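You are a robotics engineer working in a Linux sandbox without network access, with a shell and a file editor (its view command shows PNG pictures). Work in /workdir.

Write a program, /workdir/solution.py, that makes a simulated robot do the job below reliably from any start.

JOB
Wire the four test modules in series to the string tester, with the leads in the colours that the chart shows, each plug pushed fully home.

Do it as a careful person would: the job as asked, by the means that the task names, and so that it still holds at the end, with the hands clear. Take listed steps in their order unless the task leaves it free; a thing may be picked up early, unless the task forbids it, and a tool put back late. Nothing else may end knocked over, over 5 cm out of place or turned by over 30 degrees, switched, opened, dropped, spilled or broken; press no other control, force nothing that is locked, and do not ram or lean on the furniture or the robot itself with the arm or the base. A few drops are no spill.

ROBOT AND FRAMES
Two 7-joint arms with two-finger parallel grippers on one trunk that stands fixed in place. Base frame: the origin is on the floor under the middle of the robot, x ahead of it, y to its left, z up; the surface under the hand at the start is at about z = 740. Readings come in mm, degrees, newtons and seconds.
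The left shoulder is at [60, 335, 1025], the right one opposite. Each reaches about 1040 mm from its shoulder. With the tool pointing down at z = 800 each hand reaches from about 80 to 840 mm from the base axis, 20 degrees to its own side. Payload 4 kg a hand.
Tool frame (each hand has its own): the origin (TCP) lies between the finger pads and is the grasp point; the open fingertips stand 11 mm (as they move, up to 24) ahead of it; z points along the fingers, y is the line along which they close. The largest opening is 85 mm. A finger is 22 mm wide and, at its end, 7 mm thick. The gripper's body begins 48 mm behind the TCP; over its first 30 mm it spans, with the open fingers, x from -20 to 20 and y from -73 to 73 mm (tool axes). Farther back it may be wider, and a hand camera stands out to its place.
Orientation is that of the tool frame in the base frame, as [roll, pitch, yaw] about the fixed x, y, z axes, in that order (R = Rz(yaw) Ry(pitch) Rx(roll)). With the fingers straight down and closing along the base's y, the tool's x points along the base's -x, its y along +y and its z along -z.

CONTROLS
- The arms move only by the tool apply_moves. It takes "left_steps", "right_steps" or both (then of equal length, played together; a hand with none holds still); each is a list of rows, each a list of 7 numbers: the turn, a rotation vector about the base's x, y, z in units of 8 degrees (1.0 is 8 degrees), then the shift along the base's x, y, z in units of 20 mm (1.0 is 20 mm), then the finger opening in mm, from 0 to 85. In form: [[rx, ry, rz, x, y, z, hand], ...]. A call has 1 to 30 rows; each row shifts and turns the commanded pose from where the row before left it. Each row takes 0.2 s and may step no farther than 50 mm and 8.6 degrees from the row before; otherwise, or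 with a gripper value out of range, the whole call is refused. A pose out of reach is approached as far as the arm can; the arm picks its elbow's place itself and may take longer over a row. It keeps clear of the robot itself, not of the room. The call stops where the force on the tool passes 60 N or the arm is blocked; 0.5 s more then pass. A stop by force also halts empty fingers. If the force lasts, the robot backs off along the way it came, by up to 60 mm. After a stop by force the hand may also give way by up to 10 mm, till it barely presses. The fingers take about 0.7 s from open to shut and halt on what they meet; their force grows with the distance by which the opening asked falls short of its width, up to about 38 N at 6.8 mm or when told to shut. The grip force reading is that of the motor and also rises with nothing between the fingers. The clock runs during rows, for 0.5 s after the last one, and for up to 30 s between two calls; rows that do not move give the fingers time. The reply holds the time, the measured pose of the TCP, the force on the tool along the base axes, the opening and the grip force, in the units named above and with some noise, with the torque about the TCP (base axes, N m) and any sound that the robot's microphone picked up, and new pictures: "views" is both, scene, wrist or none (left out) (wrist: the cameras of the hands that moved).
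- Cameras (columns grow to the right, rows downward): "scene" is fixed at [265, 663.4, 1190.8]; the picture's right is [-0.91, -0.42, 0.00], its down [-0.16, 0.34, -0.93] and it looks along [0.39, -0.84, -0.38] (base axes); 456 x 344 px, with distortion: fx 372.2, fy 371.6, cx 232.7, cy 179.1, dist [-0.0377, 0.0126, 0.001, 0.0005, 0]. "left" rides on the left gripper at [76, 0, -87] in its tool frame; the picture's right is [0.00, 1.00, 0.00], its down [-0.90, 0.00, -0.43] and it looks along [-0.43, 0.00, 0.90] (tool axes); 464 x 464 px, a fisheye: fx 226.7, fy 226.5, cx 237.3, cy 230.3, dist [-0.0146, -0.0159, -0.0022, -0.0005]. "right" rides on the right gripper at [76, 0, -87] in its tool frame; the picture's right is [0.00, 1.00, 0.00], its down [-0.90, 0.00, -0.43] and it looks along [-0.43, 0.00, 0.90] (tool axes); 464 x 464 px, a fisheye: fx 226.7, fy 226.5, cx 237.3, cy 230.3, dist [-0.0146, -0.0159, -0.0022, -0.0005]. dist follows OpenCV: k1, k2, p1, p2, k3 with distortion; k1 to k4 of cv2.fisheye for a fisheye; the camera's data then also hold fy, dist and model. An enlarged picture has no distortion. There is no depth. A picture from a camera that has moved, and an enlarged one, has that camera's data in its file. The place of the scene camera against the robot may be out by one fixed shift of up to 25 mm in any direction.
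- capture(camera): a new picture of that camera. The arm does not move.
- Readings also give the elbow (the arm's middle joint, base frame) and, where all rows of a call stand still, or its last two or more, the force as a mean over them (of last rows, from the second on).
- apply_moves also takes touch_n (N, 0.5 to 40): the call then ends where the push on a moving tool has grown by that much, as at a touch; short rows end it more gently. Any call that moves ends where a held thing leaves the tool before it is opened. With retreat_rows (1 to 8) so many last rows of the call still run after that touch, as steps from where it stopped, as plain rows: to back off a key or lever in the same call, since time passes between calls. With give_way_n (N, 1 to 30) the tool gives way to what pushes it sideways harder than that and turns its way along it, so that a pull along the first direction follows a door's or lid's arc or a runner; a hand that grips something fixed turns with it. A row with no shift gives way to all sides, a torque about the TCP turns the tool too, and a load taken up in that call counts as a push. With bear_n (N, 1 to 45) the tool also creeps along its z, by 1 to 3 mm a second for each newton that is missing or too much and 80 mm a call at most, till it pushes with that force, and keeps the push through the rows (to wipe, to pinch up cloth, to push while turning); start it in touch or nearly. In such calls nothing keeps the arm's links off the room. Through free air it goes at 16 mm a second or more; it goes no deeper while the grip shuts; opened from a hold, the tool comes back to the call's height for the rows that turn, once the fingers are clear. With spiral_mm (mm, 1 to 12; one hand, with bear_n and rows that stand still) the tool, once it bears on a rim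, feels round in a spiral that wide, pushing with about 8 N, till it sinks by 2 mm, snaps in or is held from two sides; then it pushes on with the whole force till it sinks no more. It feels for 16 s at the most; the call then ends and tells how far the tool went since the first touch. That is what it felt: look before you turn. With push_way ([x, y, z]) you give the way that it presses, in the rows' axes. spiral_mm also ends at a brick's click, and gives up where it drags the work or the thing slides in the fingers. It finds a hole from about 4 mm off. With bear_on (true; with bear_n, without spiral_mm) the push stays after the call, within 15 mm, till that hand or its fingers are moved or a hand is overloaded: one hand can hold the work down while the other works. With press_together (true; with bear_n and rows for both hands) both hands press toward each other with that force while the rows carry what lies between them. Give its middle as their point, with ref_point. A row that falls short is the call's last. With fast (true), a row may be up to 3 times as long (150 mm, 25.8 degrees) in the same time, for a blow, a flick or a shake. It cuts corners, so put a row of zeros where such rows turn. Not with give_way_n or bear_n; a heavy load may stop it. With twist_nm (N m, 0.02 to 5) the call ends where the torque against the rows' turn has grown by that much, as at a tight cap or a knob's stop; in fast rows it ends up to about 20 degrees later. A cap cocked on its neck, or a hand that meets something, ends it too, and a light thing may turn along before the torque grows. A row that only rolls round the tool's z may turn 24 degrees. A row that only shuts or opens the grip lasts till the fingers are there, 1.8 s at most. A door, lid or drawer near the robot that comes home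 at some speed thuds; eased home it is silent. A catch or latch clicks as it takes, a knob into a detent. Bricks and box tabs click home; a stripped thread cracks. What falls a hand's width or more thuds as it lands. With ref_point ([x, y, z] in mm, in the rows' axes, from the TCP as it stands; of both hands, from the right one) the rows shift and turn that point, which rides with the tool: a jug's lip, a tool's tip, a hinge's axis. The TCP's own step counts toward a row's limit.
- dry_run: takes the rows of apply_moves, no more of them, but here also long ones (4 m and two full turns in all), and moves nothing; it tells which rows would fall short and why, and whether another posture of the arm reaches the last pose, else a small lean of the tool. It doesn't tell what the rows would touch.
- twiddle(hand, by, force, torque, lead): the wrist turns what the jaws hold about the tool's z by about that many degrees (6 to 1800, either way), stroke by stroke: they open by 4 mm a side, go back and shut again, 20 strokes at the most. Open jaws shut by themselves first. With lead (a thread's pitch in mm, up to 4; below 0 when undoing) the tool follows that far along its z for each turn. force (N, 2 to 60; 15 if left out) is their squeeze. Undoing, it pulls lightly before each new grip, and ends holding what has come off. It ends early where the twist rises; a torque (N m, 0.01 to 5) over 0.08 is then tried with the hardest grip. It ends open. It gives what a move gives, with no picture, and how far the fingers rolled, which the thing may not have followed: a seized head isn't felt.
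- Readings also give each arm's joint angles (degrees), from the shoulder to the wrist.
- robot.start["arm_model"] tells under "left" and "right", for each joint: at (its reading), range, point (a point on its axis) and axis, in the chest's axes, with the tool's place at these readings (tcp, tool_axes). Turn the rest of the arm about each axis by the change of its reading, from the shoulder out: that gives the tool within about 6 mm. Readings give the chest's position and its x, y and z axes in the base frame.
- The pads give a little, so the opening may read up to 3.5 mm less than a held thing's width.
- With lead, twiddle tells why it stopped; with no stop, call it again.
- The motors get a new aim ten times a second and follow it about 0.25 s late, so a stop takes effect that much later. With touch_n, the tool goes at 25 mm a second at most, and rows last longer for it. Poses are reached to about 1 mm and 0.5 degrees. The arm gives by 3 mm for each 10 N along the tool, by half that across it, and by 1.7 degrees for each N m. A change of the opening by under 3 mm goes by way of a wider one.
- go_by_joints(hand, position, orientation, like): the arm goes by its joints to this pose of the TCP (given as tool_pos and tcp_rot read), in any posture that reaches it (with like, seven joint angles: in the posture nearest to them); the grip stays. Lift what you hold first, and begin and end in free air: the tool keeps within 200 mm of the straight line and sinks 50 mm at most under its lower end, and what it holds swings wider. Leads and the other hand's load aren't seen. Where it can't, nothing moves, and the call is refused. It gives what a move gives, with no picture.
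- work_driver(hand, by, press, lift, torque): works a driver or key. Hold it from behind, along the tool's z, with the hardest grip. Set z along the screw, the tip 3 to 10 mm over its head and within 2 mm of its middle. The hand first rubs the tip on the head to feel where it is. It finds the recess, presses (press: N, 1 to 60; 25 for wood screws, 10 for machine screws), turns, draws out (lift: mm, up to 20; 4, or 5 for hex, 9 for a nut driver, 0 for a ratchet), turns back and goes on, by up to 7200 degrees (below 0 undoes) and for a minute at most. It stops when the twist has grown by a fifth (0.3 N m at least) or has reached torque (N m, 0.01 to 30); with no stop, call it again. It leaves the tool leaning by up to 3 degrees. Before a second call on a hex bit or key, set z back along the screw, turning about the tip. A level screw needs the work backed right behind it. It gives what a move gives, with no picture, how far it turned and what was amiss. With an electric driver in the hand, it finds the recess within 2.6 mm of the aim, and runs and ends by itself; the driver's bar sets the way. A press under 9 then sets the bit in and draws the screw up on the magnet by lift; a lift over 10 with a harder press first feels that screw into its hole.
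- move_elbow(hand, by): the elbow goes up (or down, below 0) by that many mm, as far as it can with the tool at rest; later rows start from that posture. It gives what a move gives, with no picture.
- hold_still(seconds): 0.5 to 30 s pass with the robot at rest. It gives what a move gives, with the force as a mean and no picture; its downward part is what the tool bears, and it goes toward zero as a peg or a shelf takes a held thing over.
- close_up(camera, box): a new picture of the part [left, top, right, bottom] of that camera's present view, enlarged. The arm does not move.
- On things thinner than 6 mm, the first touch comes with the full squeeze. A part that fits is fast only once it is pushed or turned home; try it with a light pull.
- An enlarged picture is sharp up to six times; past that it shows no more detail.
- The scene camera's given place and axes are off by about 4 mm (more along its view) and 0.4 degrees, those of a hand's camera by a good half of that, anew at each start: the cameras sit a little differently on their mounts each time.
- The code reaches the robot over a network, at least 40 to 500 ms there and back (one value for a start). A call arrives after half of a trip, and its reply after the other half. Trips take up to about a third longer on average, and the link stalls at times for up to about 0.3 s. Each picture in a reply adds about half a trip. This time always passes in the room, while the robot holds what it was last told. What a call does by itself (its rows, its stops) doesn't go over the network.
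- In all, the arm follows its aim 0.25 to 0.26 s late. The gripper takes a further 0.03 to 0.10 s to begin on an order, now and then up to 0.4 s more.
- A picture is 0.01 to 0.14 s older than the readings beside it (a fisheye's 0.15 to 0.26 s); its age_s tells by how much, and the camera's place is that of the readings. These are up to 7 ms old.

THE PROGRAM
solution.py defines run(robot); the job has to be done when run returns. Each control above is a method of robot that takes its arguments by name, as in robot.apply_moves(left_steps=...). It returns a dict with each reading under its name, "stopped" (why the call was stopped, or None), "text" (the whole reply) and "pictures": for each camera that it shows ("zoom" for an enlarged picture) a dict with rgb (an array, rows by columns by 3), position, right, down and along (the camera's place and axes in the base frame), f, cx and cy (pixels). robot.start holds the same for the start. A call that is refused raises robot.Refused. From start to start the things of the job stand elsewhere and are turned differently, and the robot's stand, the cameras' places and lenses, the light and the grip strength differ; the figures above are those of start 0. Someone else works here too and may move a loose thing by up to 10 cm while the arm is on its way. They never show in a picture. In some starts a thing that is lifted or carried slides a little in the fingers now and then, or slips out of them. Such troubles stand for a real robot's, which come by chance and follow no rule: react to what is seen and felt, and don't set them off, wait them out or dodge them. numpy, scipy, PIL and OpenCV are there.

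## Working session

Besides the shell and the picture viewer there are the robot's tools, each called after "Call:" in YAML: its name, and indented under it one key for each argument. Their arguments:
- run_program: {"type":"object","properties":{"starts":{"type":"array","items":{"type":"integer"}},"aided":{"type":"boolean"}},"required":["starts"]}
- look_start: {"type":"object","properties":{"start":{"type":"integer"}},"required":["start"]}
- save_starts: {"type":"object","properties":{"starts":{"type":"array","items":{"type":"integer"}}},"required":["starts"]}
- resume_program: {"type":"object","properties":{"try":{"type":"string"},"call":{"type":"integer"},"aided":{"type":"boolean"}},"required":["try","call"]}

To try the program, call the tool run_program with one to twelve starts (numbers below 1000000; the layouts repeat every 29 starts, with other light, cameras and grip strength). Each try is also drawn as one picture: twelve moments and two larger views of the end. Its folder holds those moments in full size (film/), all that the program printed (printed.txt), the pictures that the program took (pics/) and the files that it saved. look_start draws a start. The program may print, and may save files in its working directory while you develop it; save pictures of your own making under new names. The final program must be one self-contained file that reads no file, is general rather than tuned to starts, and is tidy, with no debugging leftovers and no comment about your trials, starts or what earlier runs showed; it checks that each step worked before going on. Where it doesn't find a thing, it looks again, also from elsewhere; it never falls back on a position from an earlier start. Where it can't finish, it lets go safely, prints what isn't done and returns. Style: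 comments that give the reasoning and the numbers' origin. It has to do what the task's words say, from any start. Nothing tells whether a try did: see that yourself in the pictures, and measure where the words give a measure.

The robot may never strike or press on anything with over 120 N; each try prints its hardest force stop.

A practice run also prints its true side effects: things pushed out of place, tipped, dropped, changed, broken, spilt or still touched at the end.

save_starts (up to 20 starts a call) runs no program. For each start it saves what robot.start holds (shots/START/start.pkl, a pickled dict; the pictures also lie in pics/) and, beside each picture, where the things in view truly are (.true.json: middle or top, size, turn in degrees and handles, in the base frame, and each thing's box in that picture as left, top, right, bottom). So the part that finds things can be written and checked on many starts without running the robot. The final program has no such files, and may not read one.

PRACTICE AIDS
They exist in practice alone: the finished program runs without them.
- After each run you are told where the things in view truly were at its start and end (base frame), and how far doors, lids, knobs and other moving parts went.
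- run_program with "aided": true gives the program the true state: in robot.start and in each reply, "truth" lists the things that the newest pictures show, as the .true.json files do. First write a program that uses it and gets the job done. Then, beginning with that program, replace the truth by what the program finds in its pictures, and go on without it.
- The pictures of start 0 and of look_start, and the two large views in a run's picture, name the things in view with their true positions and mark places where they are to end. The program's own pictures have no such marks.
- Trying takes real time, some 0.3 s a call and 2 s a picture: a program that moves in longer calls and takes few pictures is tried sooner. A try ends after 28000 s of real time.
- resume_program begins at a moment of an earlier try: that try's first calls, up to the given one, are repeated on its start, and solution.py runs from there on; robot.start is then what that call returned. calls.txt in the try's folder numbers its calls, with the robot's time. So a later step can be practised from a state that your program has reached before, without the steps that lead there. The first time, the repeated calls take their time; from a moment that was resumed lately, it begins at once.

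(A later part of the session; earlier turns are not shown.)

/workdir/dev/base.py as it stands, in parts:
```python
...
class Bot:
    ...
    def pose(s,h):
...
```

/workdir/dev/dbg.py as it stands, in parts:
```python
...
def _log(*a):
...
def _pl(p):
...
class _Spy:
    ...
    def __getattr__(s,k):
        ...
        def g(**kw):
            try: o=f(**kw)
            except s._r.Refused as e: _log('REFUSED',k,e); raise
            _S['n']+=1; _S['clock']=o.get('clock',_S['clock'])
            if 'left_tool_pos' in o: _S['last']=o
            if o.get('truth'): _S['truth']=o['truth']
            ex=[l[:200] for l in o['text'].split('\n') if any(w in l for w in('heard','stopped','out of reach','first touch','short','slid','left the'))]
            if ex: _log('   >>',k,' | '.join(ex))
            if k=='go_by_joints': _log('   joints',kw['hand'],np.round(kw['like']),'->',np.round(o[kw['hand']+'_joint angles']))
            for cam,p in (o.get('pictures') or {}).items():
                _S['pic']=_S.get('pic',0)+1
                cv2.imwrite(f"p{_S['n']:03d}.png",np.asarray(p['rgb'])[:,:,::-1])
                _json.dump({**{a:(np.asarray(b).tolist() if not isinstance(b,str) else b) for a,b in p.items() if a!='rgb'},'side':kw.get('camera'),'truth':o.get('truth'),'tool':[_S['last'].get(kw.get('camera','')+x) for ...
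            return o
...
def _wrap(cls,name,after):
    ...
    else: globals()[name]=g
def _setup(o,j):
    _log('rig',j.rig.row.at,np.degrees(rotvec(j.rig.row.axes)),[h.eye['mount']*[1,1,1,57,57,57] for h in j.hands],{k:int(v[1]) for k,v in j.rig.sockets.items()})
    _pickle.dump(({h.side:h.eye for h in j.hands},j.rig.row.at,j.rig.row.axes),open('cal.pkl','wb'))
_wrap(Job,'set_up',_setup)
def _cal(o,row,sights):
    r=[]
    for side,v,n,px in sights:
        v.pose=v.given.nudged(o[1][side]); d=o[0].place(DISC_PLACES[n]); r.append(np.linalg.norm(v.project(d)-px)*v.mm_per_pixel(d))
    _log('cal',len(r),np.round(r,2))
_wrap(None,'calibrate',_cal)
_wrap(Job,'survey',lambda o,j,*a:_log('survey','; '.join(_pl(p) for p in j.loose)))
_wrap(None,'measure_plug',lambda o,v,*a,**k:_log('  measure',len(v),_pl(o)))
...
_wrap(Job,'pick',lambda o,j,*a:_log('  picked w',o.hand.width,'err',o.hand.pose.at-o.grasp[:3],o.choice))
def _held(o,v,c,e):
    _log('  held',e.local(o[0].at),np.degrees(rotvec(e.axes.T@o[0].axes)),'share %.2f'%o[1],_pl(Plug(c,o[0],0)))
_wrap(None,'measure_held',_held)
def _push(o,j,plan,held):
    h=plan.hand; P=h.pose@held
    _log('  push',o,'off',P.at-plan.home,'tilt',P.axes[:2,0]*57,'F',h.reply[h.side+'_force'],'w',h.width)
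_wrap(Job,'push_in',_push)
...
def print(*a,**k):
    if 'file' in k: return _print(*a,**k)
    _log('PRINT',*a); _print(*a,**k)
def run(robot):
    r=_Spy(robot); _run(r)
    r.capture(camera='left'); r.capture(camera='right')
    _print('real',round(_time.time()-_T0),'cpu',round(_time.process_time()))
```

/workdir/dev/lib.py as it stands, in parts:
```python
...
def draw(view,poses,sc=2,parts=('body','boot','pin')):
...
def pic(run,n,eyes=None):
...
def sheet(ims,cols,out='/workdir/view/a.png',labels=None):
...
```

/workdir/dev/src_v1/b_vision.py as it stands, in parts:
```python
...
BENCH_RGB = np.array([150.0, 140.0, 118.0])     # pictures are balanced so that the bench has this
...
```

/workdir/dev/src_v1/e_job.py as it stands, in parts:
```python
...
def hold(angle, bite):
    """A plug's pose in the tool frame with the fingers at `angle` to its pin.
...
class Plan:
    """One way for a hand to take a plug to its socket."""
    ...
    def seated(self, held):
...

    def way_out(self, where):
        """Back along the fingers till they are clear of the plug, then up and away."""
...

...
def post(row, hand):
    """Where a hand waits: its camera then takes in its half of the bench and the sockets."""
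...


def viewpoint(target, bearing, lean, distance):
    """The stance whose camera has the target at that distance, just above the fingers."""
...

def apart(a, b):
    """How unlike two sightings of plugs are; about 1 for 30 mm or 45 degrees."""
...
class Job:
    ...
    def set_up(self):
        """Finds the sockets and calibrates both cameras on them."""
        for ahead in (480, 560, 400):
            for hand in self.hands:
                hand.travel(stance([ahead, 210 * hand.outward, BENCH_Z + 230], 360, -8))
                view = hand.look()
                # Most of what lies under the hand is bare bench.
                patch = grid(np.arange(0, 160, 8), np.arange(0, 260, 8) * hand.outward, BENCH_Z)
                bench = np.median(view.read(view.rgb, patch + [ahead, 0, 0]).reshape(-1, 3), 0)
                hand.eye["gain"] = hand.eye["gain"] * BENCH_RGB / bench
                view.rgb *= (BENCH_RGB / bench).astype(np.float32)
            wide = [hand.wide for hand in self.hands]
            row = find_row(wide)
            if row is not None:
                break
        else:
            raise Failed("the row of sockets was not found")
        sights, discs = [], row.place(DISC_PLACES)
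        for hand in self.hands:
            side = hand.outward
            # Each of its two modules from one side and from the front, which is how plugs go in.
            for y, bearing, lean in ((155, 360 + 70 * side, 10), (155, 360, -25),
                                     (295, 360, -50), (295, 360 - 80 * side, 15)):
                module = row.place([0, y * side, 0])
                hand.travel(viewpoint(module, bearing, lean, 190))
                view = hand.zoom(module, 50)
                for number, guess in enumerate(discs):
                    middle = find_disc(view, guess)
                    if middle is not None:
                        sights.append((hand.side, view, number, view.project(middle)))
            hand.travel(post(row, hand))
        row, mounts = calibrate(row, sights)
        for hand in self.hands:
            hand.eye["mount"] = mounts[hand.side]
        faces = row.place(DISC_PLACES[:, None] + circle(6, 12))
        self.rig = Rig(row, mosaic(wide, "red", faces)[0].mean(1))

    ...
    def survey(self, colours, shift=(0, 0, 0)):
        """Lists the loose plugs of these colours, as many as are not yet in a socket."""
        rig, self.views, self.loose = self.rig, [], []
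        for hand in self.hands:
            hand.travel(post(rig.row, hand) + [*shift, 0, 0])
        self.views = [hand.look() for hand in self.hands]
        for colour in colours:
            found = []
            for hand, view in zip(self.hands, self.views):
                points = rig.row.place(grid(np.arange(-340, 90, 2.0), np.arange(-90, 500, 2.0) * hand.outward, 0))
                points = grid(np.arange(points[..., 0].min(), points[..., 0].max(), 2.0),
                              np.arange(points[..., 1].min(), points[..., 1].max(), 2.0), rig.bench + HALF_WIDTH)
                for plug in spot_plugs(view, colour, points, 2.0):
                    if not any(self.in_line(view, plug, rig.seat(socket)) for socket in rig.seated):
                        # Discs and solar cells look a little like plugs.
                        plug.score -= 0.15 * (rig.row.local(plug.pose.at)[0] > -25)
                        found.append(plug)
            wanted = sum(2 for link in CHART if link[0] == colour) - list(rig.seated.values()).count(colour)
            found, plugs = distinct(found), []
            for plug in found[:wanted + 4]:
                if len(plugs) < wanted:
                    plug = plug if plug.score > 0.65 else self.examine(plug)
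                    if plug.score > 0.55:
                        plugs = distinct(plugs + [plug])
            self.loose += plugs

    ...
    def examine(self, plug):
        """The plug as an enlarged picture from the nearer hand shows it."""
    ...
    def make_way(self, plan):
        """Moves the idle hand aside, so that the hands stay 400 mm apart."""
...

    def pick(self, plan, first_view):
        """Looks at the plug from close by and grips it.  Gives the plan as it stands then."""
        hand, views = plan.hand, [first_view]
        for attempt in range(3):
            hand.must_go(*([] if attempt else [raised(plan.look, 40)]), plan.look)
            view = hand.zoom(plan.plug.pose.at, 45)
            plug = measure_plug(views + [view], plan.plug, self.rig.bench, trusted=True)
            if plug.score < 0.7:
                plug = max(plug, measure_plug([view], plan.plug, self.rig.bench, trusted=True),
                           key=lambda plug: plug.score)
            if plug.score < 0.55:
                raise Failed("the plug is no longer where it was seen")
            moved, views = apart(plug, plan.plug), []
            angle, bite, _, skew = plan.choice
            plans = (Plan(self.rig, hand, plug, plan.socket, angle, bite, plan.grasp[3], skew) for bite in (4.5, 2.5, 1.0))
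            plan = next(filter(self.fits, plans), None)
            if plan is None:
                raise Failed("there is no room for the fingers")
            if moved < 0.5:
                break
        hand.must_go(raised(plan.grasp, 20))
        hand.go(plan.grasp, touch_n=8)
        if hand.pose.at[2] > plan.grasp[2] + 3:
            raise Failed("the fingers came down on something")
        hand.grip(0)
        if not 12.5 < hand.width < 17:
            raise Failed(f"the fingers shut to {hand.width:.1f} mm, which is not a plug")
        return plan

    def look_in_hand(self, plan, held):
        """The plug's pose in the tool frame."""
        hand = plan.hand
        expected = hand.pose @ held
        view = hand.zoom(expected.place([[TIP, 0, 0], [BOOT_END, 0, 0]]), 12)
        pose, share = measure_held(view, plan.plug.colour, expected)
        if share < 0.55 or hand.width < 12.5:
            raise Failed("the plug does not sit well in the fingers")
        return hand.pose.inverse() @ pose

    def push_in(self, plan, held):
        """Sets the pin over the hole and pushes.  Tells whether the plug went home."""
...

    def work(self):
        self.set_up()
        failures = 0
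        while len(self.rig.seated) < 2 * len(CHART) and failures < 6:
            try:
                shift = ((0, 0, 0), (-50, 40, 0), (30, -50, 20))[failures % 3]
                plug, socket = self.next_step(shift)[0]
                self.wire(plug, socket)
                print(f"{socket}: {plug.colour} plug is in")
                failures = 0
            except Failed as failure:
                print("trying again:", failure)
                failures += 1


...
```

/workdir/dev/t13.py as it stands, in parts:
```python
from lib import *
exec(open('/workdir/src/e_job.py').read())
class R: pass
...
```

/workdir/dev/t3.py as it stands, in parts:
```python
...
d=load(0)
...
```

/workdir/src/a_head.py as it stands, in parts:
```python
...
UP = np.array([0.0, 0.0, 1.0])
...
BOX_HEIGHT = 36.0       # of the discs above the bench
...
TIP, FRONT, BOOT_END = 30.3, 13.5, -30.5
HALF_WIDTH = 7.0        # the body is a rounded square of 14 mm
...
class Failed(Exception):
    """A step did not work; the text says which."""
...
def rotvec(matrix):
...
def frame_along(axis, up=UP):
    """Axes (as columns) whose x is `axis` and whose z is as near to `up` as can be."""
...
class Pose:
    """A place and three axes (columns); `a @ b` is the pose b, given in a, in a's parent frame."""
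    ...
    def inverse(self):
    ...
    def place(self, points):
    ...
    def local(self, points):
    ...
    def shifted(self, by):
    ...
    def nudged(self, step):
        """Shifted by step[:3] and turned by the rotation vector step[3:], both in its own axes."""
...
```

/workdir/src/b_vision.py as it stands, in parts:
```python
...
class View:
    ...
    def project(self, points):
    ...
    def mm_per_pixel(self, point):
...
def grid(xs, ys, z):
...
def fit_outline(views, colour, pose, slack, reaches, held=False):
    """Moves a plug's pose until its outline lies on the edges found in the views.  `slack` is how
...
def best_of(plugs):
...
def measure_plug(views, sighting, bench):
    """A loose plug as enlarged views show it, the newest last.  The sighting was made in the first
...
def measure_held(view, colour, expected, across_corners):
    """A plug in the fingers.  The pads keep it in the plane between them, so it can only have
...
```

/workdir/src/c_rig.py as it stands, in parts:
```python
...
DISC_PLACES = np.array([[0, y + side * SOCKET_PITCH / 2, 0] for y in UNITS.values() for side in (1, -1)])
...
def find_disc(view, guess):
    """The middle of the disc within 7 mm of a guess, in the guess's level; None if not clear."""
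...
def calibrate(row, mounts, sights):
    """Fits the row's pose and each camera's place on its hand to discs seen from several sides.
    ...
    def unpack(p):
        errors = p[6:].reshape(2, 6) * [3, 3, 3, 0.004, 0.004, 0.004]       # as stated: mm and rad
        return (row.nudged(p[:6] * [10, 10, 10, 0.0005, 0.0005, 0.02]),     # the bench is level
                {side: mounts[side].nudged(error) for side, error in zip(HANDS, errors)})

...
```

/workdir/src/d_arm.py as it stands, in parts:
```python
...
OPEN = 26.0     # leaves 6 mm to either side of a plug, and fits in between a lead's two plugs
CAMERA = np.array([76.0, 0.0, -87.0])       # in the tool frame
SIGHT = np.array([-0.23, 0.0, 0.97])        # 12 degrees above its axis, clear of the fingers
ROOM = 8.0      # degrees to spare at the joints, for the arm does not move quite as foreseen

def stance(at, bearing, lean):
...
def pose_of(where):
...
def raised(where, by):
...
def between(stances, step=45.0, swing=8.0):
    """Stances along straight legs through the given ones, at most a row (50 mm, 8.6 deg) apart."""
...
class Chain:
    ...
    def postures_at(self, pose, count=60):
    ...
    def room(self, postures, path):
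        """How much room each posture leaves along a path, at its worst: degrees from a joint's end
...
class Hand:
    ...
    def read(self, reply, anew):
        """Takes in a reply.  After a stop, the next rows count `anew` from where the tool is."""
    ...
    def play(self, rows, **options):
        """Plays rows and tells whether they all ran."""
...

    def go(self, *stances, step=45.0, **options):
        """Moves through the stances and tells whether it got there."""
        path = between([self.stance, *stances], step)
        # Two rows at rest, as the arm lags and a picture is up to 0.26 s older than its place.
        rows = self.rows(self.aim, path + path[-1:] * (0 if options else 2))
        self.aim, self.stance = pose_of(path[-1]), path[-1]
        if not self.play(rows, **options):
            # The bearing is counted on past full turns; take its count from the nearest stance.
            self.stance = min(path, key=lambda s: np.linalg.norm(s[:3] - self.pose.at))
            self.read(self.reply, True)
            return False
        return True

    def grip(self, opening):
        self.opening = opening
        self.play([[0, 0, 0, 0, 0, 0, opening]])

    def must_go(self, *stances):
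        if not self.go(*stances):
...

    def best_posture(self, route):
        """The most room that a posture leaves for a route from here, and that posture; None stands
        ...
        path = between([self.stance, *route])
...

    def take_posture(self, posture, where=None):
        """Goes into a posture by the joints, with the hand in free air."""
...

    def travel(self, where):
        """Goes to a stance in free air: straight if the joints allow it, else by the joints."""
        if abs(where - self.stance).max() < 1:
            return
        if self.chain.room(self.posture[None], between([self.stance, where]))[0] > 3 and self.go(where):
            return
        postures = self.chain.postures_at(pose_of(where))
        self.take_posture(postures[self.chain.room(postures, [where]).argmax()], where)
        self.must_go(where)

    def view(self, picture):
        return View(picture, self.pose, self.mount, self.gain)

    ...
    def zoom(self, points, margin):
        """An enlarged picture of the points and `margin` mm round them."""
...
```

```bash
cd /workdir && python3 - <<'E'
p='src/c_rig.py'; s=open(p).read()
s=s.replace("p[:6] * [10, 10, 10, 0.0005","p[:6] * [10, 10, 1, 0.0005")
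open(p,'w').write(s)

p='src/d_arm.py'; s=open(p).read()
a=s.index('    def go(self'); b=s.index('    def grip(')
s=s[:a]+'''    def go(self, *stances, rest=0, **options):
        """Moves through the stances, then stays for `rest` rows.  Tells whether it got there."""
        path = between([self.stance, *stances])
        rows = self.rows(self.aim, path + path[-1:] * rest)
        self.aim, self.stance = pose_of(path[-1]), path[-1]
        if not self.play(rows, **options):
            # The bearing is counted on past full turns; take its count from the nearest stance.
            self.stance = min(path, key=lambda s: np.linalg.norm(s[:3] - self.pose.at))
            self.read(self.reply, True)
            return False
        return True

    def must_go(self, *stances, rest=0):
        if not self.go(*stances, rest=rest):
            raise Failed(f"the {self.side} hand was stopped: {self.reply['stopped'] or 'out of reach'}")

    def has_room(self, *stances):
        return self.chain.room(self.posture[None], between([self.stance, *stances]))[0] > 2

'''+s[b:]
a=s.index('    def must_go(self, *stances):'); b=s.index('    def best_posture')
s=s[:a]+s[b:]
a=s.index('    def travel('); b=s.index('    def view(')
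s=s[:a]+'''    def travel(self, where):
        """Goes to a stance high in free air: straight if the joints allow it, else by the joints."""
        if abs(where - self.stance).max() < 1 or self.has_room(where) and self.go(where, rest=SETTLE):
            return
        postures = self.chain.postures_at(pose_of(where))
        if len(postures):
            self.take_posture(postures[self.chain.room(postures, [where]).argmax()], where)
        self.must_go(where, rest=SETTLE)

'''+s[b:]
s=s.replace('''ROOM = 8.0 ''','''SETTLE = 2      # rows at rest before a picture: the arm lags, and a picture is up to 0.26 s old
ROOM = 8.0 ''')
open(p,'w').write(s)

p='src/e_job.py'; s=open(p).read()
s=s.replace('''                hand.eye["gain"] = hand.eye["gain"] * BENCH_RGB / bench
''','''                hand.gain = hand.gain * BENCH_RGB / bench
''')
a=s.index('        sights, discs = [], row.place'); b=s.index('        faces = row.place')
s=s[:a]+'''        sights = []
        for hand in self.hands:
            side = hand.outward
            for y, swing, lean, distance in ((155, 40, -15, 190), (155, 0, -33, 180),
                                             (295, 0, -5, 280), (295, -45, -15, 190)):
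                module = row.place([0, y * side, 0])
                where = viewpoint(module, 360 + swing * side, lean, distance)
                if hand.has_room(where) and hand.go(where, rest=2 * SETTLE):
                    view = hand.zoom(module, 50)
                    middles = [find_disc(view, guess) for guess in row.place(DISC_PLACES)]
                    sights += [(hand.side, view, number, view.project(middle))
                               for number, middle in enumerate(middles) if middle is not None]
            hand.go(post(row, hand), rest=SETTLE)
        row, mounts = calibrate(row, {hand.side: hand.mount for hand in self.hands}, sights)
        for hand in self.hands:
            hand.mount = mounts[hand.side]
'''+s[b:]
a=s.index('    def pick(self'); b=s.index('    def work(self')
s=s[:a]+'''    def pick(self, plan, first_view):
        """Looks at the plug from close by and grips it.  Gives the plan as it stands then."""
        hand, views = plan.hand, [first_view]
        for attempt in range(3):
            hand.must_go(*([] if attempt else [raised(plan.look, 40)]), plan.look, rest=SETTLE)
            view = hand.zoom(plan.plug.pose.at, 45)
            plug = measure_plug(views + [view], plan.plug, self.rig.bench)
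            if plug.score < 0.7 and views:
                plug = best_of([plug, measure_plug([view], plan.plug, self.rig.bench)])
            if plug.score < 0.5:
                raise Failed("the plug is no longer where it was seen")
            moved, views = apart(plug, plan.plug), []
            angle, bite, _, skew = plan.choice
            plans = (Plan(self.rig, hand, plug, plan.socket, angle, bite, plan.grasp[3], skew) for bite in (4.5, 2.5, 1.0))
            plan = next(filter(self.fits, plans), None)
            if plan is None:
                raise Failed("there is no room for the fingers")
            if moved < 0.5:
                break
        hand.must_go(raised(plan.grasp, 18))
        hand.go(plan.grasp + [*(hand.aim.at - hand.pose.at), 0, 0], touch_n=8)
        if hand.pose.at[2] > plan.grasp[2] + 3:
            raise Failed("the fingers came down on something")
        hand.grip(0)
        if not 12.5 < hand.width < 17:
            raise Failed(f"the fingers shut to {hand.width:.1f} mm, which is not a plug")
        return plan

    def look_in_hand(self, plan, held):
        """The plug's pose in the tool frame."""
        hand = plan.hand
        expected = hand.pose @ held
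        view = hand.zoom(expected.place([[TIP, 0, 0], [BOOT_END, 0, 0]]), 12)
        plug = measure_held(view, plan.plug.colour, expected, hand.width > 15)
        if plug.score < 0.55 or hand.width < 12.5:
            raise Failed("the plug does not sit well in the fingers")
        found = hand.pose.inverse() @ plug.pose
        return Pose(found.at, frame_along(found.axes[:, 0], held.axes[:, 2]))

    def push_in(self, plan, held):
        """Sets the pin over the hole and pushes.  Tells whether the plug went home."""
        hand, pin, tip = plan.hand, TIP - FRONT, held.place([TIP, 0, 0])
        hole = self.rig.sockets[plan.socket]
        hand.must_go(raised(plan.seated(held), pin + 29), raised(plan.seated(held), pin + 5), rest=1)
        # The arm stops up to 2 mm from its aim, but its reading is right.
        for height in (3.5, 2.5):
            miss = hole + height * UP - hand.pose.place(tip)
            if np.hypot(*miss[:2]) > 0.4:
                hand.must_go(hand.stance + [*miss, 0, 0], rest=1)
        hand.play([[0] * 7] * 3, bear_n=20, spiral_mm=5, push_way=[0, 0, -1],
                  ref_point=(hand.pose.axes @ tip).tolist())
        return "snap" in hand.reply["text"] or (hand.pose @ held).at[2] < plan.home[2] + 1

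    def proud(self, view, socket, colour):
        """By how much a plug stands out of its socket in a view; None if there is none to be seen."""
        seat = self.rig.seat(socket)
        plug = best_of(fit_outline([view], colour, seat.shifted(out * UP).nudged([0, 0, 0, roll, 0, 0]),
                                   [3, 0.4, 0.4, 0.4, 0.02, 0.02], [3, 2, 1, 1])
                       for out, roll in ((0, 0), (0, np.pi / 4), (6, 0)))
        return plug.pose.at[2] - seat.at[2] if plug.score > 0.45 else None

    def wire(self, plug, socket):
        plug = plug if plug.view is not None else self.examine(plug)
        if plug.score < 0.5:
            raise Failed("what looked like a plug is none")
        plan, posture = self.plan(plug, socket)
        hand = plan.hand
        self.make_way(plan)
        hand.take_posture(posture)
        try:
            plan = self.pick(plan, plug.view)
        except Failed:
            hand.grip(OPEN)
            hand.go(raised(hand.stance, 90), plan.post, rest=SETTLE)
            raise
        try:
            # The fingers centre the plug and square it up as they shut.
            lay = hand.pose.inverse() @ plan.plug.pose
            held = Pose(lay.at * [1, 0, 1], frame_along(lay.axes[:, 0] * [1, 0, 1], plan.held.axes[:, 2]))
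            hand.must_go(plan.lifted, plan.show)
            for attempt in range(3):
                held = self.look_in_hand(plan, held)
                if self.push_in(plan, held):
                    break
                hand.must_go(raised(hand.stance, 45), plan.show)
            else:
                raise Failed("the pin did not go in")
        except Failed:
            if hand.width > 8:
                hand.go(plan.lifted)
                hand.go(plan.grasp, touch_n=4)
            hand.grip(OPEN)
            hand.go(raised(hand.stance, 90), plan.post, rest=SETTLE)
            raise
        hand.grip(OPEN)
        back, *away = plan.way_out(hand.stance)
        hand.go(back, rest=SETTLE)
        proud = self.proud(hand.zoom(self.rig.seat(socket).place([-8, 0, 0]), 35), socket, plug.colour)
        hand.go(*away, rest=SETTLE)
        if proud is None:
            raise Failed("the plug did not stay in")
        self.rig.seated[socket] = plug.colour

'''+s[b:]
s=s.replace('''                points = rig.row.place(grid(np.arange(-340, 90, 2.0), np.arange(-90, 500, 2.0) * hand.outward, 0))
                points = grid(np.arange(points[..., 0].min(), points[..., 0].max(), 2.0),
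                              np.arange(points[..., 1].min(), points[..., 1].max(), 2.0), rig.bench + HALF_WIDTH)
''','''                points = rig.row.at + grid(np.arange(-340, 90, 2.0), np.arange(-295, 295, 2.0) + 205 * hand.outward,
                                           HALF_WIDTH - BOX_HEIGHT)
''')
s=s.replace("if plug.score > 0.55:\n                        plugs = distinct","if plug.score > 0.5:\n                        plugs = distinct")
s=s.replace("failures < 6","failures < 4")
open(p,'w').write(s)

p='dev/dbg.py'; s=open(p).read()
a=s.index('def _setup'); b=s.index("_wrap(Job,'survey'")
s=s[:a]+'''def _setup(o,j):
    _log('rig',j.rig.row.at,np.degrees(rotvec(j.rig.row.axes)),[h.mount.at-CAMERA for h in j.hands],{k[-3:]:int(v[1]) for k,v in j.rig.sockets.items()})
    _pickle.dump(({h.side:{'mount':(h.mount.at,h.mount.axes),'gain':h.gain} for h in j.hands},j.rig.row.at,j.rig.row.axes),open('cal.pkl','wb'))
_wrap(Job,'set_up',_setup)
def _cal(o,row,m,sights):
    r=[]
    for side,v,n,px in sights:
        v.pose=v.tool@o[1][side]; d=o[0].place(DISC_PLACES[n]); r.append(np.linalg.norm(v.project(d)-px)*v.mm_per_pixel(d))
    _log('cal',len(r),np.round(r,2))
_wrap(None,'calibrate',_cal)
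'''+s[b:]
a=s.index('def _held'); b=s.index("_wrap(None,'measure_held'")
s=s[:a]+'''def _held(o,v,c,e,x):
    _log('  held',e.local(o.pose.at),np.degrees(rotvec(e.axes.T@o.pose.axes)),_pl(o))
'''+s[b:]
s=s.replace("""'F',h.reply[h.side+'_force'],'w',h.width)""","""'F',h.reply[h.side+'_force'],'w',h.width,'SNAP' if 'snap' in h.reply['text'] else '')""")
s=s.replace("""            if k=='go_by_joints'""","""            if 'bear_n' in kw: _log('   bear from',_S['prev'][[a for a in kw if '_steps' in a][0][:-6]+'_tool_pos']+np.array(kw.get('ref_point',[0,0,0])))
            _S['prev']=_S['last']
            if k=='go_by_joints'""")
s=s.replace("""    _print('real',""","""    L=[];cur=None
    for t in _S['truth']:
        if 'lead' in t['name']: cur=[t['name'][:3]]; L.append(cur)
        elif 'plug' in t['name'] and cur is not None: cur.append(t['centre'])
    _log('END',L)
    _print('real',""").replace("r.capture(camera='left'); r.capture(camera='right')","r.capture(camera='left'); r.capture(camera='right'); r.capture(camera='scene')")
s=s.replace("""    _log('PRINT',*a); _print(*a,**k)""","""    _log('PRINT',*a)
    if 'plug is in' not in str(a[0]): _print(*a,**k)""")
open(p,'w').write(s)
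E
python3 dev/build.py dev/dbg.py
```

```text
(no output)
```

Call:
run_program:
  starts: [0,5,6,9,12,3]
  aided: true

```text
start 0: the program ran to its end; ended at 304 s after 162 calls; force stops 0; side effects: none; picture: runs/011_start0/film.png
truly, at the start (base frame, mm): black tester lead middle [512.0, -32.0, 743.0]; black banana plug middle [472.0, 101.0, 747.0], turned 63.0 degrees; black banana plug middle [512.0, 114.0, 747.0], turned 63.0 degrees; red tester lead middle [412.0, -195.0, 739.0]; red banana plug middle [472.0, -326.0, 747.0], turned -155.0 degrees; red banana plug middle [507.0, -303.0, 747.0], turned -155.0 degrees; blue link lead middle [556.0, 76.0, 743.0]; blue banana plug middle [560.0, 200.0, 747.0], turned 118.0 degrees; blue banana plug middle [596.0, 180.0, 747.0], turned 15.0 degrees; blue link lead middle [598.0, -185.0, 743.0]; blue banana plug middle [575.0, -65.0, 747.0], turned 142.0 degrees; blue banana plug middle [617.0, -64.0, 747.0], turned 135.0 degrees; blue link lead middle [643.0, -289.0, 757.0]; blue banana plug middle [584.0, -387.0, 747.0], turned 128.0 degrees; blue banana plug middle [620.0, -409.0, 747.0], turned 129.0 degrees
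truly, at the end (base frame, mm): black tester lead middle [508.0, -33.0, 743.0]; black banana plug middle [472.0, 101.0, 747.0], turned 156.0 degrees; black banana plug middle [512.0, 114.0, 747.0], turned 47.0 degrees; red tester lead middle [412.0, -195.0, 739.0]; red banana plug middle [472.0, -326.0, 747.0], turned -155.0 degrees; red banana plug middle [507.0, -303.0, 747.0], turned -155.0 degrees; blue link lead middle [601.0, 73.0, 743.0]; blue banana plug middle [565.0, 192.0, 747.0], turned 33.0 degrees; blue banana plug middle [597.0, 181.0, 749.0], turned -17.0 degrees; blue link lead middle [651.0, -128.0, 781.0]; blue banana plug middle [539.0, -47.0, 751.0], turned -159.0 degrees; blue banana plug middle [698.0, -185.0, 790.0], turned -6.0 degrees; blue link lead middle [641.0, -289.0, 756.0]; blue banana plug middle [584.0, -387.0, 747.0], turned 135.0 degrees; blue banana plug middle [620.0, -409.0, 747.0], turned 139.0 degrees; folded teal t-shirt middle [441.0, 628.0, 769.0], turned -89.0 degrees
trying again: the plug does not sit well in the fingers
trying again: the plug does not sit well in the fingers
trying again: the plug does not sit well in the fingers
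trying again: the plug does not sit well in the fingers
trying again: the plug does not sit well in the fingers
trying again: the plug does not sit well in the fingers
trying again: the plug does not sit well in the fingers
real 461 cpu 17

start 5: the program ran to its end; ended at 570 s after 297 calls; force stops 0; side effects: none; picture: runs/011_start5/film.png
truly, at the start (base frame, mm): black tester lead middle [502.0, 183.0, 743.0]; black banana plug middle [449.0, 317.0, 747.0], turned 53.0 degrees; black banana plug middle [490.0, 327.0, 747.0], turned 151.0 degrees; red tester lead middle [519.0, -118.0, 744.0]; red banana plug middle [494.0, -253.0, 747.0], turned 104.0 degrees; red banana plug middle [535.0, -265.0, 747.0], turned 136.0 degrees; blue link lead middle [589.0, 165.0, 743.0]; blue banana plug middle [544.0, 279.0, 747.0], turned 155.0 degrees; blue banana plug middle [585.0, 288.0, 747.0], turned 87.0 degrees; blue link lead middle [557.0, -123.0, 743.0]; blue banana plug middle [559.0, -1.0, 747.0], turned 132.0 degrees; blue banana plug middle [600.0, -9.0, 747.0], turned 98.0 degrees; blue link lead middle [633.0, -127.0, 743.0]; blue banana plug middle [590.0, -239.0, 747.0], turned 125.0 degrees; blue banana plug middle [630.0, -250.0, 747.0], turned 122.0 degrees
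truly, at the end (base frame, mm): black tester lead middle [681.0, 113.0, 802.0]; black banana plug middle [698.0, 265.0, 790.0], turned 2.0 degrees; black banana plug middle [698.0, 20.0, 790.0], turned 1.0 degrees; red tester lead middle [680.0, -128.0, 804.0]; red banana plug middle [698.0, -275.0, 790.0], turned 178.0 degrees; red banana plug middle [698.0, -30.0, 790.0], turned 179.0 degrees; blue link lead middle [686.0, 207.0, 800.0]; blue banana plug middle [698.0, 315.0, 790.0], turned 21.0 degrees; blue banana plug middle [698.0, 175.0, 790.0], turned 1.0 degrees; blue link lead middle [584.0, -122.0, 744.0]; blue banana plug middle [559.0, -1.0, 747.0], turned 160.0 degrees; blue banana plug middle [593.0, -25.0, 748.0], turned -123.0 degrees; blue link lead middle [690.0, -222.0, 807.0]; blue banana plug middle [698.0, -325.0, 790.0], turned 92.0 degrees; blue banana plug middle [698.0, -185.0, 790.0], turned -178.0 degrees; folded teal t-shirt middle [442.0, 678.0, 769.0], turned -89.0 degrees
trying again: the plug does not sit well in the fingers
trying again: the plug does not sit well in the fingers
trying again: the plug does not sit well in the fingers
trying again: the plug does not sit well in the fingers
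trying again: the blue plug lies where no hand can take it
trying again: the plug does not sit well in the fingers
trying again: the blue plug lies where no hand can take it
trying again: the plug does not sit well in the fingers
real 839 cpu 27

start 6: the program ran to its end; ended at 387 s after 207 calls; force stops 0; side effects: none; picture: runs/011_start6/film.png
truly, at the start (base frame, mm): black tester lead middle [545.0, -5.0, 743.0]; black banana plug middle [543.0, 139.0, 747.0], turned 32.0 degrees; black banana plug middle [585.0, 133.0, 747.0], turned 130.0 degrees; red tester lead middle [552.0, -314.0, 743.0]; red banana plug middle [513.0, -448.0, 747.0], turned 113.0 degrees; red banana plug middle [554.0, -461.0, 747.0], turned 111.0 degrees; blue link lead middle [678.0, 81.0, 743.0]; blue banana plug middle [635.0, 194.0, 747.0], turned 162.0 degrees; blue banana plug middle [676.0, 204.0, 747.0], turned 60.0 degrees; blue link lead middle [670.0, -177.0, 765.0]; blue banana plug middle [641.0, -89.0, 747.0], turned -164.0 degrees; blue banana plug middle [679.0, -72.0, 747.0], turned -170.0 degrees; blue link lead middle [619.0, -216.0, 744.0]; blue banana plug middle [590.0, -334.0, 747.0], turned 155.0 degrees; blue banana plug middle [632.0, -338.0, 747.0], turned 146.0 degrees
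truly, at the end (base frame, mm): black tester lead middle [545.0, -5.0, 743.0]; black banana plug middle [543.0, 139.0, 747.0], turned 32.0 degrees; black banana plug middle [585.0, 133.0, 747.0], turned 130.0 degrees; red tester lead middle [552.0, -314.0, 743.0]; red banana plug middle [513.0, -448.0, 747.0], turned 113.0 degrees; red banana plug middle [554.0, -461.0, 747.0], turned 111.0 degrees; blue link lead middle [733.0, 111.0, 800.0]; blue banana plug middle [748.0, 215.0, 790.0], turned 43.0 degrees; blue banana plug middle [748.0, 75.0, 790.0], turned 0.0 degrees; blue link lead middle [731.0, -116.0, 813.0]; blue banana plug middle [748.0, 25.0, 790.0], turned -49.0 degrees; blue banana plug middle [748.0, -234.0, 796.0], turned -5.0 degrees; blue link lead middle [701.0, -185.0, 767.0]; blue banana plug middle [595.0, -246.0, 747.0], turned 117.0 degrees; blue banana plug middle [634.0, -267.0, 748.0], turned 89.0 degrees; corner cap middle [567.0, -650.0, 747.0], turned 4.0 degrees
trying again: the plug does not sit well in the fingers
trying again: the plug does not sit well in the fingers
trying again: the plug does not sit well in the fingers
trying again: the plug does not sit well in the fingers
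trying again: the blue plug lies where no hand can take it
trying again: the blue plug lies where no hand can take it
trying again: the blue plug lies where no hand can take it
real 621 cpu 24

start 9: the program ran to its end; ended at 172 s after 94 calls; force stops 0; side effects: none; picture: runs/011_start9/film.png
truly, at the start (base frame, mm): black tester lead middle [473.0, 140.0, 743.0]; black banana plug middle [540.0, 268.0, 747.0], turned -22.0 degrees; black banana plug middle [572.0, 244.0, 747.0], turned -25.0 degrees; red tester lead middle [503.0, -20.0, 743.0]; red banana plug middle [554.0, -155.0, 747.0], turned -176.0 degrees; red banana plug middle [591.0, -135.0, 747.0], turned -177.0 degrees; blue link lead middle [528.0, 247.0, 744.0]; blue banana plug middle [566.0, 362.0, 747.0], turned 134.0 degrees; blue banana plug middle [603.0, 344.0, 747.0], turned 135.0 degrees; blue link lead middle [652.0, -40.0, 743.0]; blue banana plug middle [592.0, 64.0, 747.0], turned 55.0 degrees; blue banana plug middle [633.0, 58.0, 747.0], turned 25.0 degrees; blue link lead middle [658.0, -180.0, 743.0]; blue banana plug middle [636.0, -294.0, 747.0], turned 170.0 degrees; blue banana plug middle [672.0, -272.0, 747.0], turned -170.0 degrees
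truly, at the end (base frame, mm): black tester lead middle [474.0, 140.0, 741.0]; black banana plug middle [540.0, 268.0, 747.0], turned -19.0 degrees; black banana plug middle [572.0, 244.0, 747.0], turned -23.0 degrees; red tester lead middle [545.0, -9.0, 743.0]; red banana plug middle [552.0, -154.0, 747.0], turned 153.0 degrees; red banana plug middle [592.0, -139.0, 748.0], turned -1.0 degrees; blue link lead middle [528.0, 247.0, 744.0]; blue banana plug middle [566.0, 362.0, 747.0], turned 134.0 degrees; blue banana plug middle [603.0, 344.0, 747.0], turned 135.0 degrees; blue link lead middle [666.0, -8.0, 756.0]; blue banana plug middle [581.0, 60.0, 747.0], turned 6.0 degrees; blue banana plug middle [620.0, 66.0, 748.0], turned -11.0 degrees; blue link lead middle [658.0, -180.0, 743.0]; blue banana plug middle [636.0, -294.0, 747.0], turned 170.0 degrees; blue banana plug middle [672.0, -272.0, 747.0], turned -170.0 degrees; folded teal t-shirt middle [492.0, 728.0, 769.0], turned -89.0 degrees
trying again: the plug does not sit well in the fingers
trying again: the plug does not sit well in the fingers
trying again: the plug does not sit well in the fingers
trying again: the plug does not sit well in the fingers
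real 231 cpu 7

start 12: the program ran to its end; ended at 272 s after 148 calls; force stops 0; side effects: none; picture: runs/011_start12/film.png
truly, at the start (base frame, mm): black tester lead middle [558.0, 146.0, 743.0]; black banana plug middle [488.0, 272.0, 747.0], turned 61.0 degrees; black banana plug middle [528.0, 287.0, 747.0], turned 71.0 degrees; red tester lead middle [522.0, -140.0, 743.0]; red banana plug middle [449.0, -268.0, 747.0], turned -117.0 degrees; red banana plug middle [501.0, -280.0, 747.0], turned 73.0 degrees; blue link lead middle [583.0, 95.0, 743.0]; blue banana plug middle [545.0, 209.0, 747.0], turned 43.0 degrees; blue banana plug middle [587.0, 214.0, 747.0], turned 32.0 degrees; blue link lead middle [595.0, -116.0, 743.0]; blue banana plug middle [588.0, 6.0, 747.0], turned 128.0 degrees; blue banana plug middle [629.0, 1.0, 747.0], turned 125.0 degrees; blue link lead middle [502.0, -242.0, 744.0]; blue banana plug middle [489.0, -362.0, 747.0], turned 171.0 degrees; blue banana plug middle [531.0, -361.0, 747.0], turned 173.0 degrees; corner cap middle [517.0, -600.0, 747.0], turned 4.0 degrees
truly, at the end (base frame, mm): black tester lead middle [562.0, 149.0, 743.0]; black banana plug middle [488.0, 272.0, 747.0], turned 173.0 degrees; black banana plug middle [532.0, 283.0, 747.0], turned -129.0 degrees; red tester lead middle [522.0, -140.0, 743.0]; red banana plug middle [449.0, -268.0, 747.0], turned -117.0 degrees; red banana plug middle [501.0, -280.0, 747.0], turned 73.0 degrees; blue link lead middle [582.0, 95.0, 743.0]; blue banana plug middle [545.0, 209.0, 747.0], turned 30.0 degrees; blue banana plug middle [588.0, 214.0, 747.0], turned -175.0 degrees; blue link lead middle [635.0, -158.0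, 768.0]; blue banana plug middle [593.0, 1.0, 747.0], turned -158.0 degrees; blue banana plug middle [698.0, -185.0, 790.0], turned 1.0 degrees; blue link lead middle [502.0, -242.0, 744.0]; blue banana plug middle [489.0, -362.0, 747.0], turned 171.0 degrees; blue banana plug middle [531.0, -361.0, 747.0], turned 173.0 degrees; folded teal t-shirt middle [441.0, 628.0, 769.0], turned -89.0 degrees
trying again: the plug does not sit well in the fingers
trying again: the plug does not sit well in the fingers
trying again: the plug does not sit well in the fingers
trying again: the plug does not sit well in the fingers
trying again: the plug does not sit well in the fingers
trying again: the plug does not sit well in the fingers
real 385 cpu 14

start 3: the program ran to its end; ended at 157 s after 101 calls; force stops 0; side effects: none; picture: runs/011_start3/film.png
truly, at the start (base frame, mm): black tester lead middle [517.0, 50.0, 743.0]; black banana plug middle [489.0, 192.0, 747.0], turned 44.0 degrees; black banana plug middle [531.0, 194.0, 747.0], turned 138.0 degrees; red tester lead middle [505.0, -113.0, 743.0]; red banana plug middle [494.0, -231.0, 747.0], turned -13.0 degrees; red banana plug middle [530.0, -252.0, 747.0], turned 22.0 degrees; blue link lead middle [631.0, 92.0, 743.0]; blue banana plug middle [577.0, 200.0, 747.0], turned 162.0 degrees; blue banana plug middle [617.0, 215.0, 747.0], turned 156.0 degrees; blue link lead middle [613.0, -191.0, 743.0]; blue banana plug middle [596.0, -70.0, 747.0], turned 141.0 degrees; blue banana plug middle [638.0, -71.0, 747.0], turned 73.0 degrees; blue link lead middle [482.0, -261.0, 747.0]; blue banana plug middle [495.0, -381.0, 747.0], turned 146.0 degrees; blue banana plug middle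 [535.0, -369.0, 747.0], turned 166.0 degrees
truly, at the end (base frame, mm): black tester lead middle [517.0, 50.0, 743.0]; black banana plug middle [489.0, 192.0, 747.0], turned 44.0 degrees; black banana plug middle [531.0, 194.0, 747.0], turned 138.0 degrees; red tester lead middle [505.0, -113.0, 743.0]; red banana plug middle [494.0, -231.0, 747.0], turned -13.0 degrees; red banana plug middle [530.0, -252.0, 747.0], turned 22.0 degrees; blue link lead middle [658.0, 83.0, 777.0]; blue banana plug middle [574.0, 196.0, 748.0], turned 55.0 degrees; blue banana plug middle [698.0, 125.0, 790.0], turned -21.0 degrees; blue link lead middle [613.0, -191.0, 743.0]; blue banana plug middle [596.0, -70.0, 747.0], turned 141.0 degrees; blue banana plug middle [638.0, -71.0, 747.0], turned 73.0 degrees; blue link lead middle [482.0, -261.0, 747.0]; blue banana plug middle [495.0, -381.0, 747.0], turned 146.0 degrees; blue banana plug middle [535.0, -369.0, 747.0], turned 166.0 degrees; corner cap middle [517.0, -600.0, 747.0], turned 4.0 degrees
trying again: the plug does not sit well in the fingers
trying again: the fingers shut to 0.0 mm, which is not a plug
trying again: the plug does not sit well in the fingers
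trying again: there is no room for the fingers
real 203 cpu 8
```

```bash
cd /workdir && grep -h " cal \| rig " runs/011_*/dbg.txt | cut -c1-170; grep -h "held" runs/011_start{0,9,12,3}/dbg.txt | cut -c1-150; cat > dev/t14.py <<'E'
from lib import *
# in-hand pictures with refit
def cases(runs):
    out=[]
    for run in runs:
        ch=None
        for l in open(f'/workdir/runs/{run}/dbg.txt'):
            if 'picked' in l: ch=re.search(r'\((\d+), ([\d.]+)',l); w=float(re.search(r'w (\S+)',l)[1])
            if ' held' in l:
                col=re.search(r'(blue|red|black)\[',l)[1]
                out.append((run,int(l[1:4]),col,float(ch[1]),float(ch[2]),w))
    return out
exec(open('/workdir/src/e_job.py').read())
if __name__=='__main__':
    ims=[];lab=[]
    C=cases(sys.argv[2:])[eval(f'slice({sys.argv[1]})')]
    for run,n,col,a,b,w in C:
        v=pic(run,n); e=v.tool@hold(a,b); p=measure_held(v,col,e,w>15)
        ims.append(draw(v,[p.pose],1)); lab.append(f'{run} {n} {p.score:.2f}')
    sheet(ims,4,labels=lab)
E
cd dev; python3 t14.py 0,12 011_start0 011_start9
```

```text
[ 21    43s    49r] cal 14 [0.08 0.05 0.03 0.06 0.04 0.03 0.08 0.07 0.1  0.05 0.02 0.01 0.09 0.07]
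[ 21    43s    49r] rig [698.06 -54.8  776.14] [-0.   -0.    0.01] [array([-2.14,  1.49,  0.18]), array([-0.26, -1.47,  2.57])] {'1 +': 265, '1 -': 215, '2 +': 75, '2 -':
[ 21    44s    56r] cal 14 [0.03 0.08 0.05 0.15 0.02 0.01 0.06 0.03 0.05 0.11 0.17 0.14 0.09 0.06]
[ 21    44s    56r] rig [698.09 -54.88 775.59] [-0.    0.   -0.02] [array([-0.2 , -1.21,  4.6 ]), array([-2.43,  0.45,  2.29])] {'1 +': 265, '1 -': 215, '2 +': 75, '2 -':
[ 21    44s    55r] cal 14 [0.07 0.14 0.14 0.13 0.05 0.05 0.07 0.11 0.05 0.04 0.05 0.01 0.05 0.08]
[ 21    44s    55r] rig [697.87 -54.98 775.9 ] [0.   0.   0.08] [array([ 1.52, -1.52, -2.78]), array([1.86, 2.39, 1.82])] {'1 +': 265, '1 -': 215, '2 +': 75, '2 -': 125, 
[ 23    52s    58r] cal 16 [0.15 0.14 0.12 0.17 0.04 0.03 0.07 0.07 0.16 0.02 0.13 0.12 0.03 0.06 0.09 0.06]
[ 23    52s    58r] rig [698.18  -5.2  776.31] [-0. -0.  0.] [array([-2.66,  3.27, -1.9 ]), array([-2.17,  1.69,  0.71])] {'1 +': 314, '1 -': 264, '2 +': 124, '2 -': 174,
[ 23    49s    59r] cal 16 [0.15 0.09 0.18 0.19 0.04 0.05 0.09 0.09 0.09 0.06 0.13 0.11 0.03 0.   0.06 0.07]
[ 23    49s    59r] rig [ 748.13 -104.65  775.54] [-0.01  0.   -0.01] [array([-2.15,  0.42,  2.01]), array([ 2.77,  0.52, -1.91])] {'1 +': 215, '1 -': 165, '2 +': 25, '2 
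[ 23    44s    54r] cal 16 [0.03 0.01 0.03 0.05 0.01 0.04 0.05 0.02 0.05 0.05 0.09 0.13 0.03 0.03 0.06 0.02]
[ 23    44s    54r] rig [748.05  44.98 775.94] [0.01 0.   0.01] [array([-0.93,  0.84,  1.9 ]), array([2.7 , 0.32, 2.27])] {'1 +': 364, '1 -': 314, '2 +': 174, '2 -': 224,
[ 35    64s    75r]   held [ 1.53 -0.07 -1.23] [ 0.13 -1.78 -0.06] blue[ 594.6 -184.5  833.2] b180 p-53 s0.48 err[-0.4  0.5 -1.8]
[ 53   100s   122r]   held [ 1.61  0.14 -1.32] [ 1.42 -1.76  0.33] blue[592.9 125.3 832.7] b-179 p-53 s0.54 err[-0.1  0.3 -2.3]
[ 70   132s   165r]   held [ 0.72 -0.14 -0.97] [ 0.38 -0.31 -0.03] blue[ 592.3 -182.7  832.8] b180 p-55 s0.52 err[-0.7  0.3 -1.2]
[ 86   160s   212r]   held [ 2.62 -0.04 -2.26] [38.5  -7.01  3.25] blue[ 594.7 -184.5  830.6] b-179 p-48 s0.60 err[-0.3 -0.5 -4.4]
[ 89   173s   239r]    >> apply_moves the right tool went since the first touch: [1.0, -0.2, -11.6] | heard: snap | stopped in row 3 (right hand): it 
[105   196s   272r]   held [ 1.86  0.69 -2.99] [ 41.27 -24.28   7.08] blue[595.4  76.3 831.5] b178 p-30 s0.36 err[ 1.4 -0.7 -4.5]
[122   228s   321r]   held [ 3.68  0.01 -1.08] [ 1.49 -1.7   0.25] blue[594.8  75.1 831.6] b-180 p-54 s0.40 err[-0.2  0.1 -3.4]
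[139   262s   373r]   held [-1.31  1.62 -4.  ] [ 43.53 -10.91   2.13] blue[598.6  74.5 834.2] b177 p-44 s0.40 err[ 4.6 -1.5 -1.8]
[155   292s   432r]   held [-0.43  0.97 -2.33] [ 44.19 -28.09   5.58] blue[595.   75.7 833.4] b175 p-28 s0.31 err[ 2.  -0.3 -2.6]
[ 37    66s    87r]   held [ 1.1  -0.03 -0.78] [ 1.66 -0.92  0.8 ] blue[644.9 -83.7 831.1] b-179 p-54 s0.36 err[-0.1  0.3 -1.9]
[ 54    98s   127r]   held [ 0.64 -0.21 -0.22] [-3.02 -0.6   0.08] red[645.2  20.  836.2] b-179 p-54 s0.32 err[ 0.2  0.  -0.8]
[ 71   129s   169r]   held [ 6.04 -0.13  1.94] [ -0.36 -20.81  -1.  ] blue[637.7 -84.6 830.6] b179 p-34 s0.34 err[-6.3  0.4 -3.4]
[ 87   159s   209r]   held [ 0.56 -0.13 -0.03] [44.56 -0.02  0.34] blue[644.6 -86.1 835.4] b-179 p-55 s0.44 err[-0.4 -0.1 -1.6]
[ 35    64s    86r]   held [4.98 0.29 4.11] [  0.02 -22.05   0.48] black[588.4 -28.6 832. ] b-179 p-33 s0.38 err[-5.6  0.4 -2. ]
[ 52    91s   125r]   held [ 1.67 -0.04  0.21] [47.24 -1.38 -0.3 ] black[592.5 -29.9 835. ] b178 p-54 s0.40 err[ 0.5  1.1 -3. ]
[ 70   133s   173r]   held [ 0.87  0.04 -0.45] [-1.94 -1.83 -0.6 ] blue[ 594.5 -184.8  834. ] b179 p-53 s0.74 err[ 0.5  0.2 -1. ]
[ 74   143s   190r]    >> apply_moves the right tool went since the first touch: [0.0, 0.2, -6.1] | heard: snap | stopped in row 3 (right hand): it sa
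[ 91   168s   224r]   held [ 7.64  0.04 -4.39] [ 1.08 -6.68 -0.09] blue[594.1  75.3 826.4] b180 p-48 s0.40 err[-0.9  0.3 -9.6]
[108   199s   274r]   held [ 1.52  0.01 -1.46] [ 0.28 -2.32 -0.25] blue[591.9  73.9 834. ] b180 p-53 s0.54 err[-0.1 -0.1 -3. ]
[125   230s   320r]   held [ 2.29  0.1  -0.7 ] [ 0.41 -1.53 -0.15] blue[591.6  73.5 833.4] b179 p-53 s0.42 err[-0.4  0.5 -2.6]
[141   259s   365r]   held [ 2.23  0.17 -0.94] [ 3.1  -2.08  0.51] blue[593.2  73.3 834.1] b-179 p-53 s0.52 err[ 0.2  0.3 -2.9]
[ 33    59s    80r]   held [ 1.09  0.01 -0.41] [ 1.29 -1.76  0.31] blue[593.  124.9 832.1] b161 p-53 s0.66 err[-0.  -0.1 -0.9]
[ 37    68s    94r]    >> apply_moves the left tool went since the first touch: [-0.2, 0.5, -15.2] | heard: snap | stopped in row 3 (left hand): it sa
[ 51    87s   118r]   held [ 3.61  0.08 -1.85] [ 1.83 -2.86  0.35] blue[591.2 264.7 831.7] b-179 p-52 s0.36 err[-0.8 -0.3 -4.3]
[ 85   135s   176r]   held [ 2.73 -0.05 -1.68] [45.72 -1.38  0.15] blue[591.6 265.8 830.7] b179 p-54 s0.42 err[-0.4 -0.2 -4.3]Traceback (most recent call last):
  File "/workdir/dev/t14.py", line 16, in <module>
    C=cases(sys.argv[2:])[eval(f'slice({sys.argv[1]})')]
      ~~~~~^^^^^^^^^^^^^^
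  File "/workdir/dev/t14.py", line 10, in cases
    col=re.search(r'(blue|red|black)\[',l)[1]
        ~~~~~~~~~~~~~~~~~~~~~~~~~~~~~~~~~~^^^
TypeError: 'NoneType' object is not subscriptable
```

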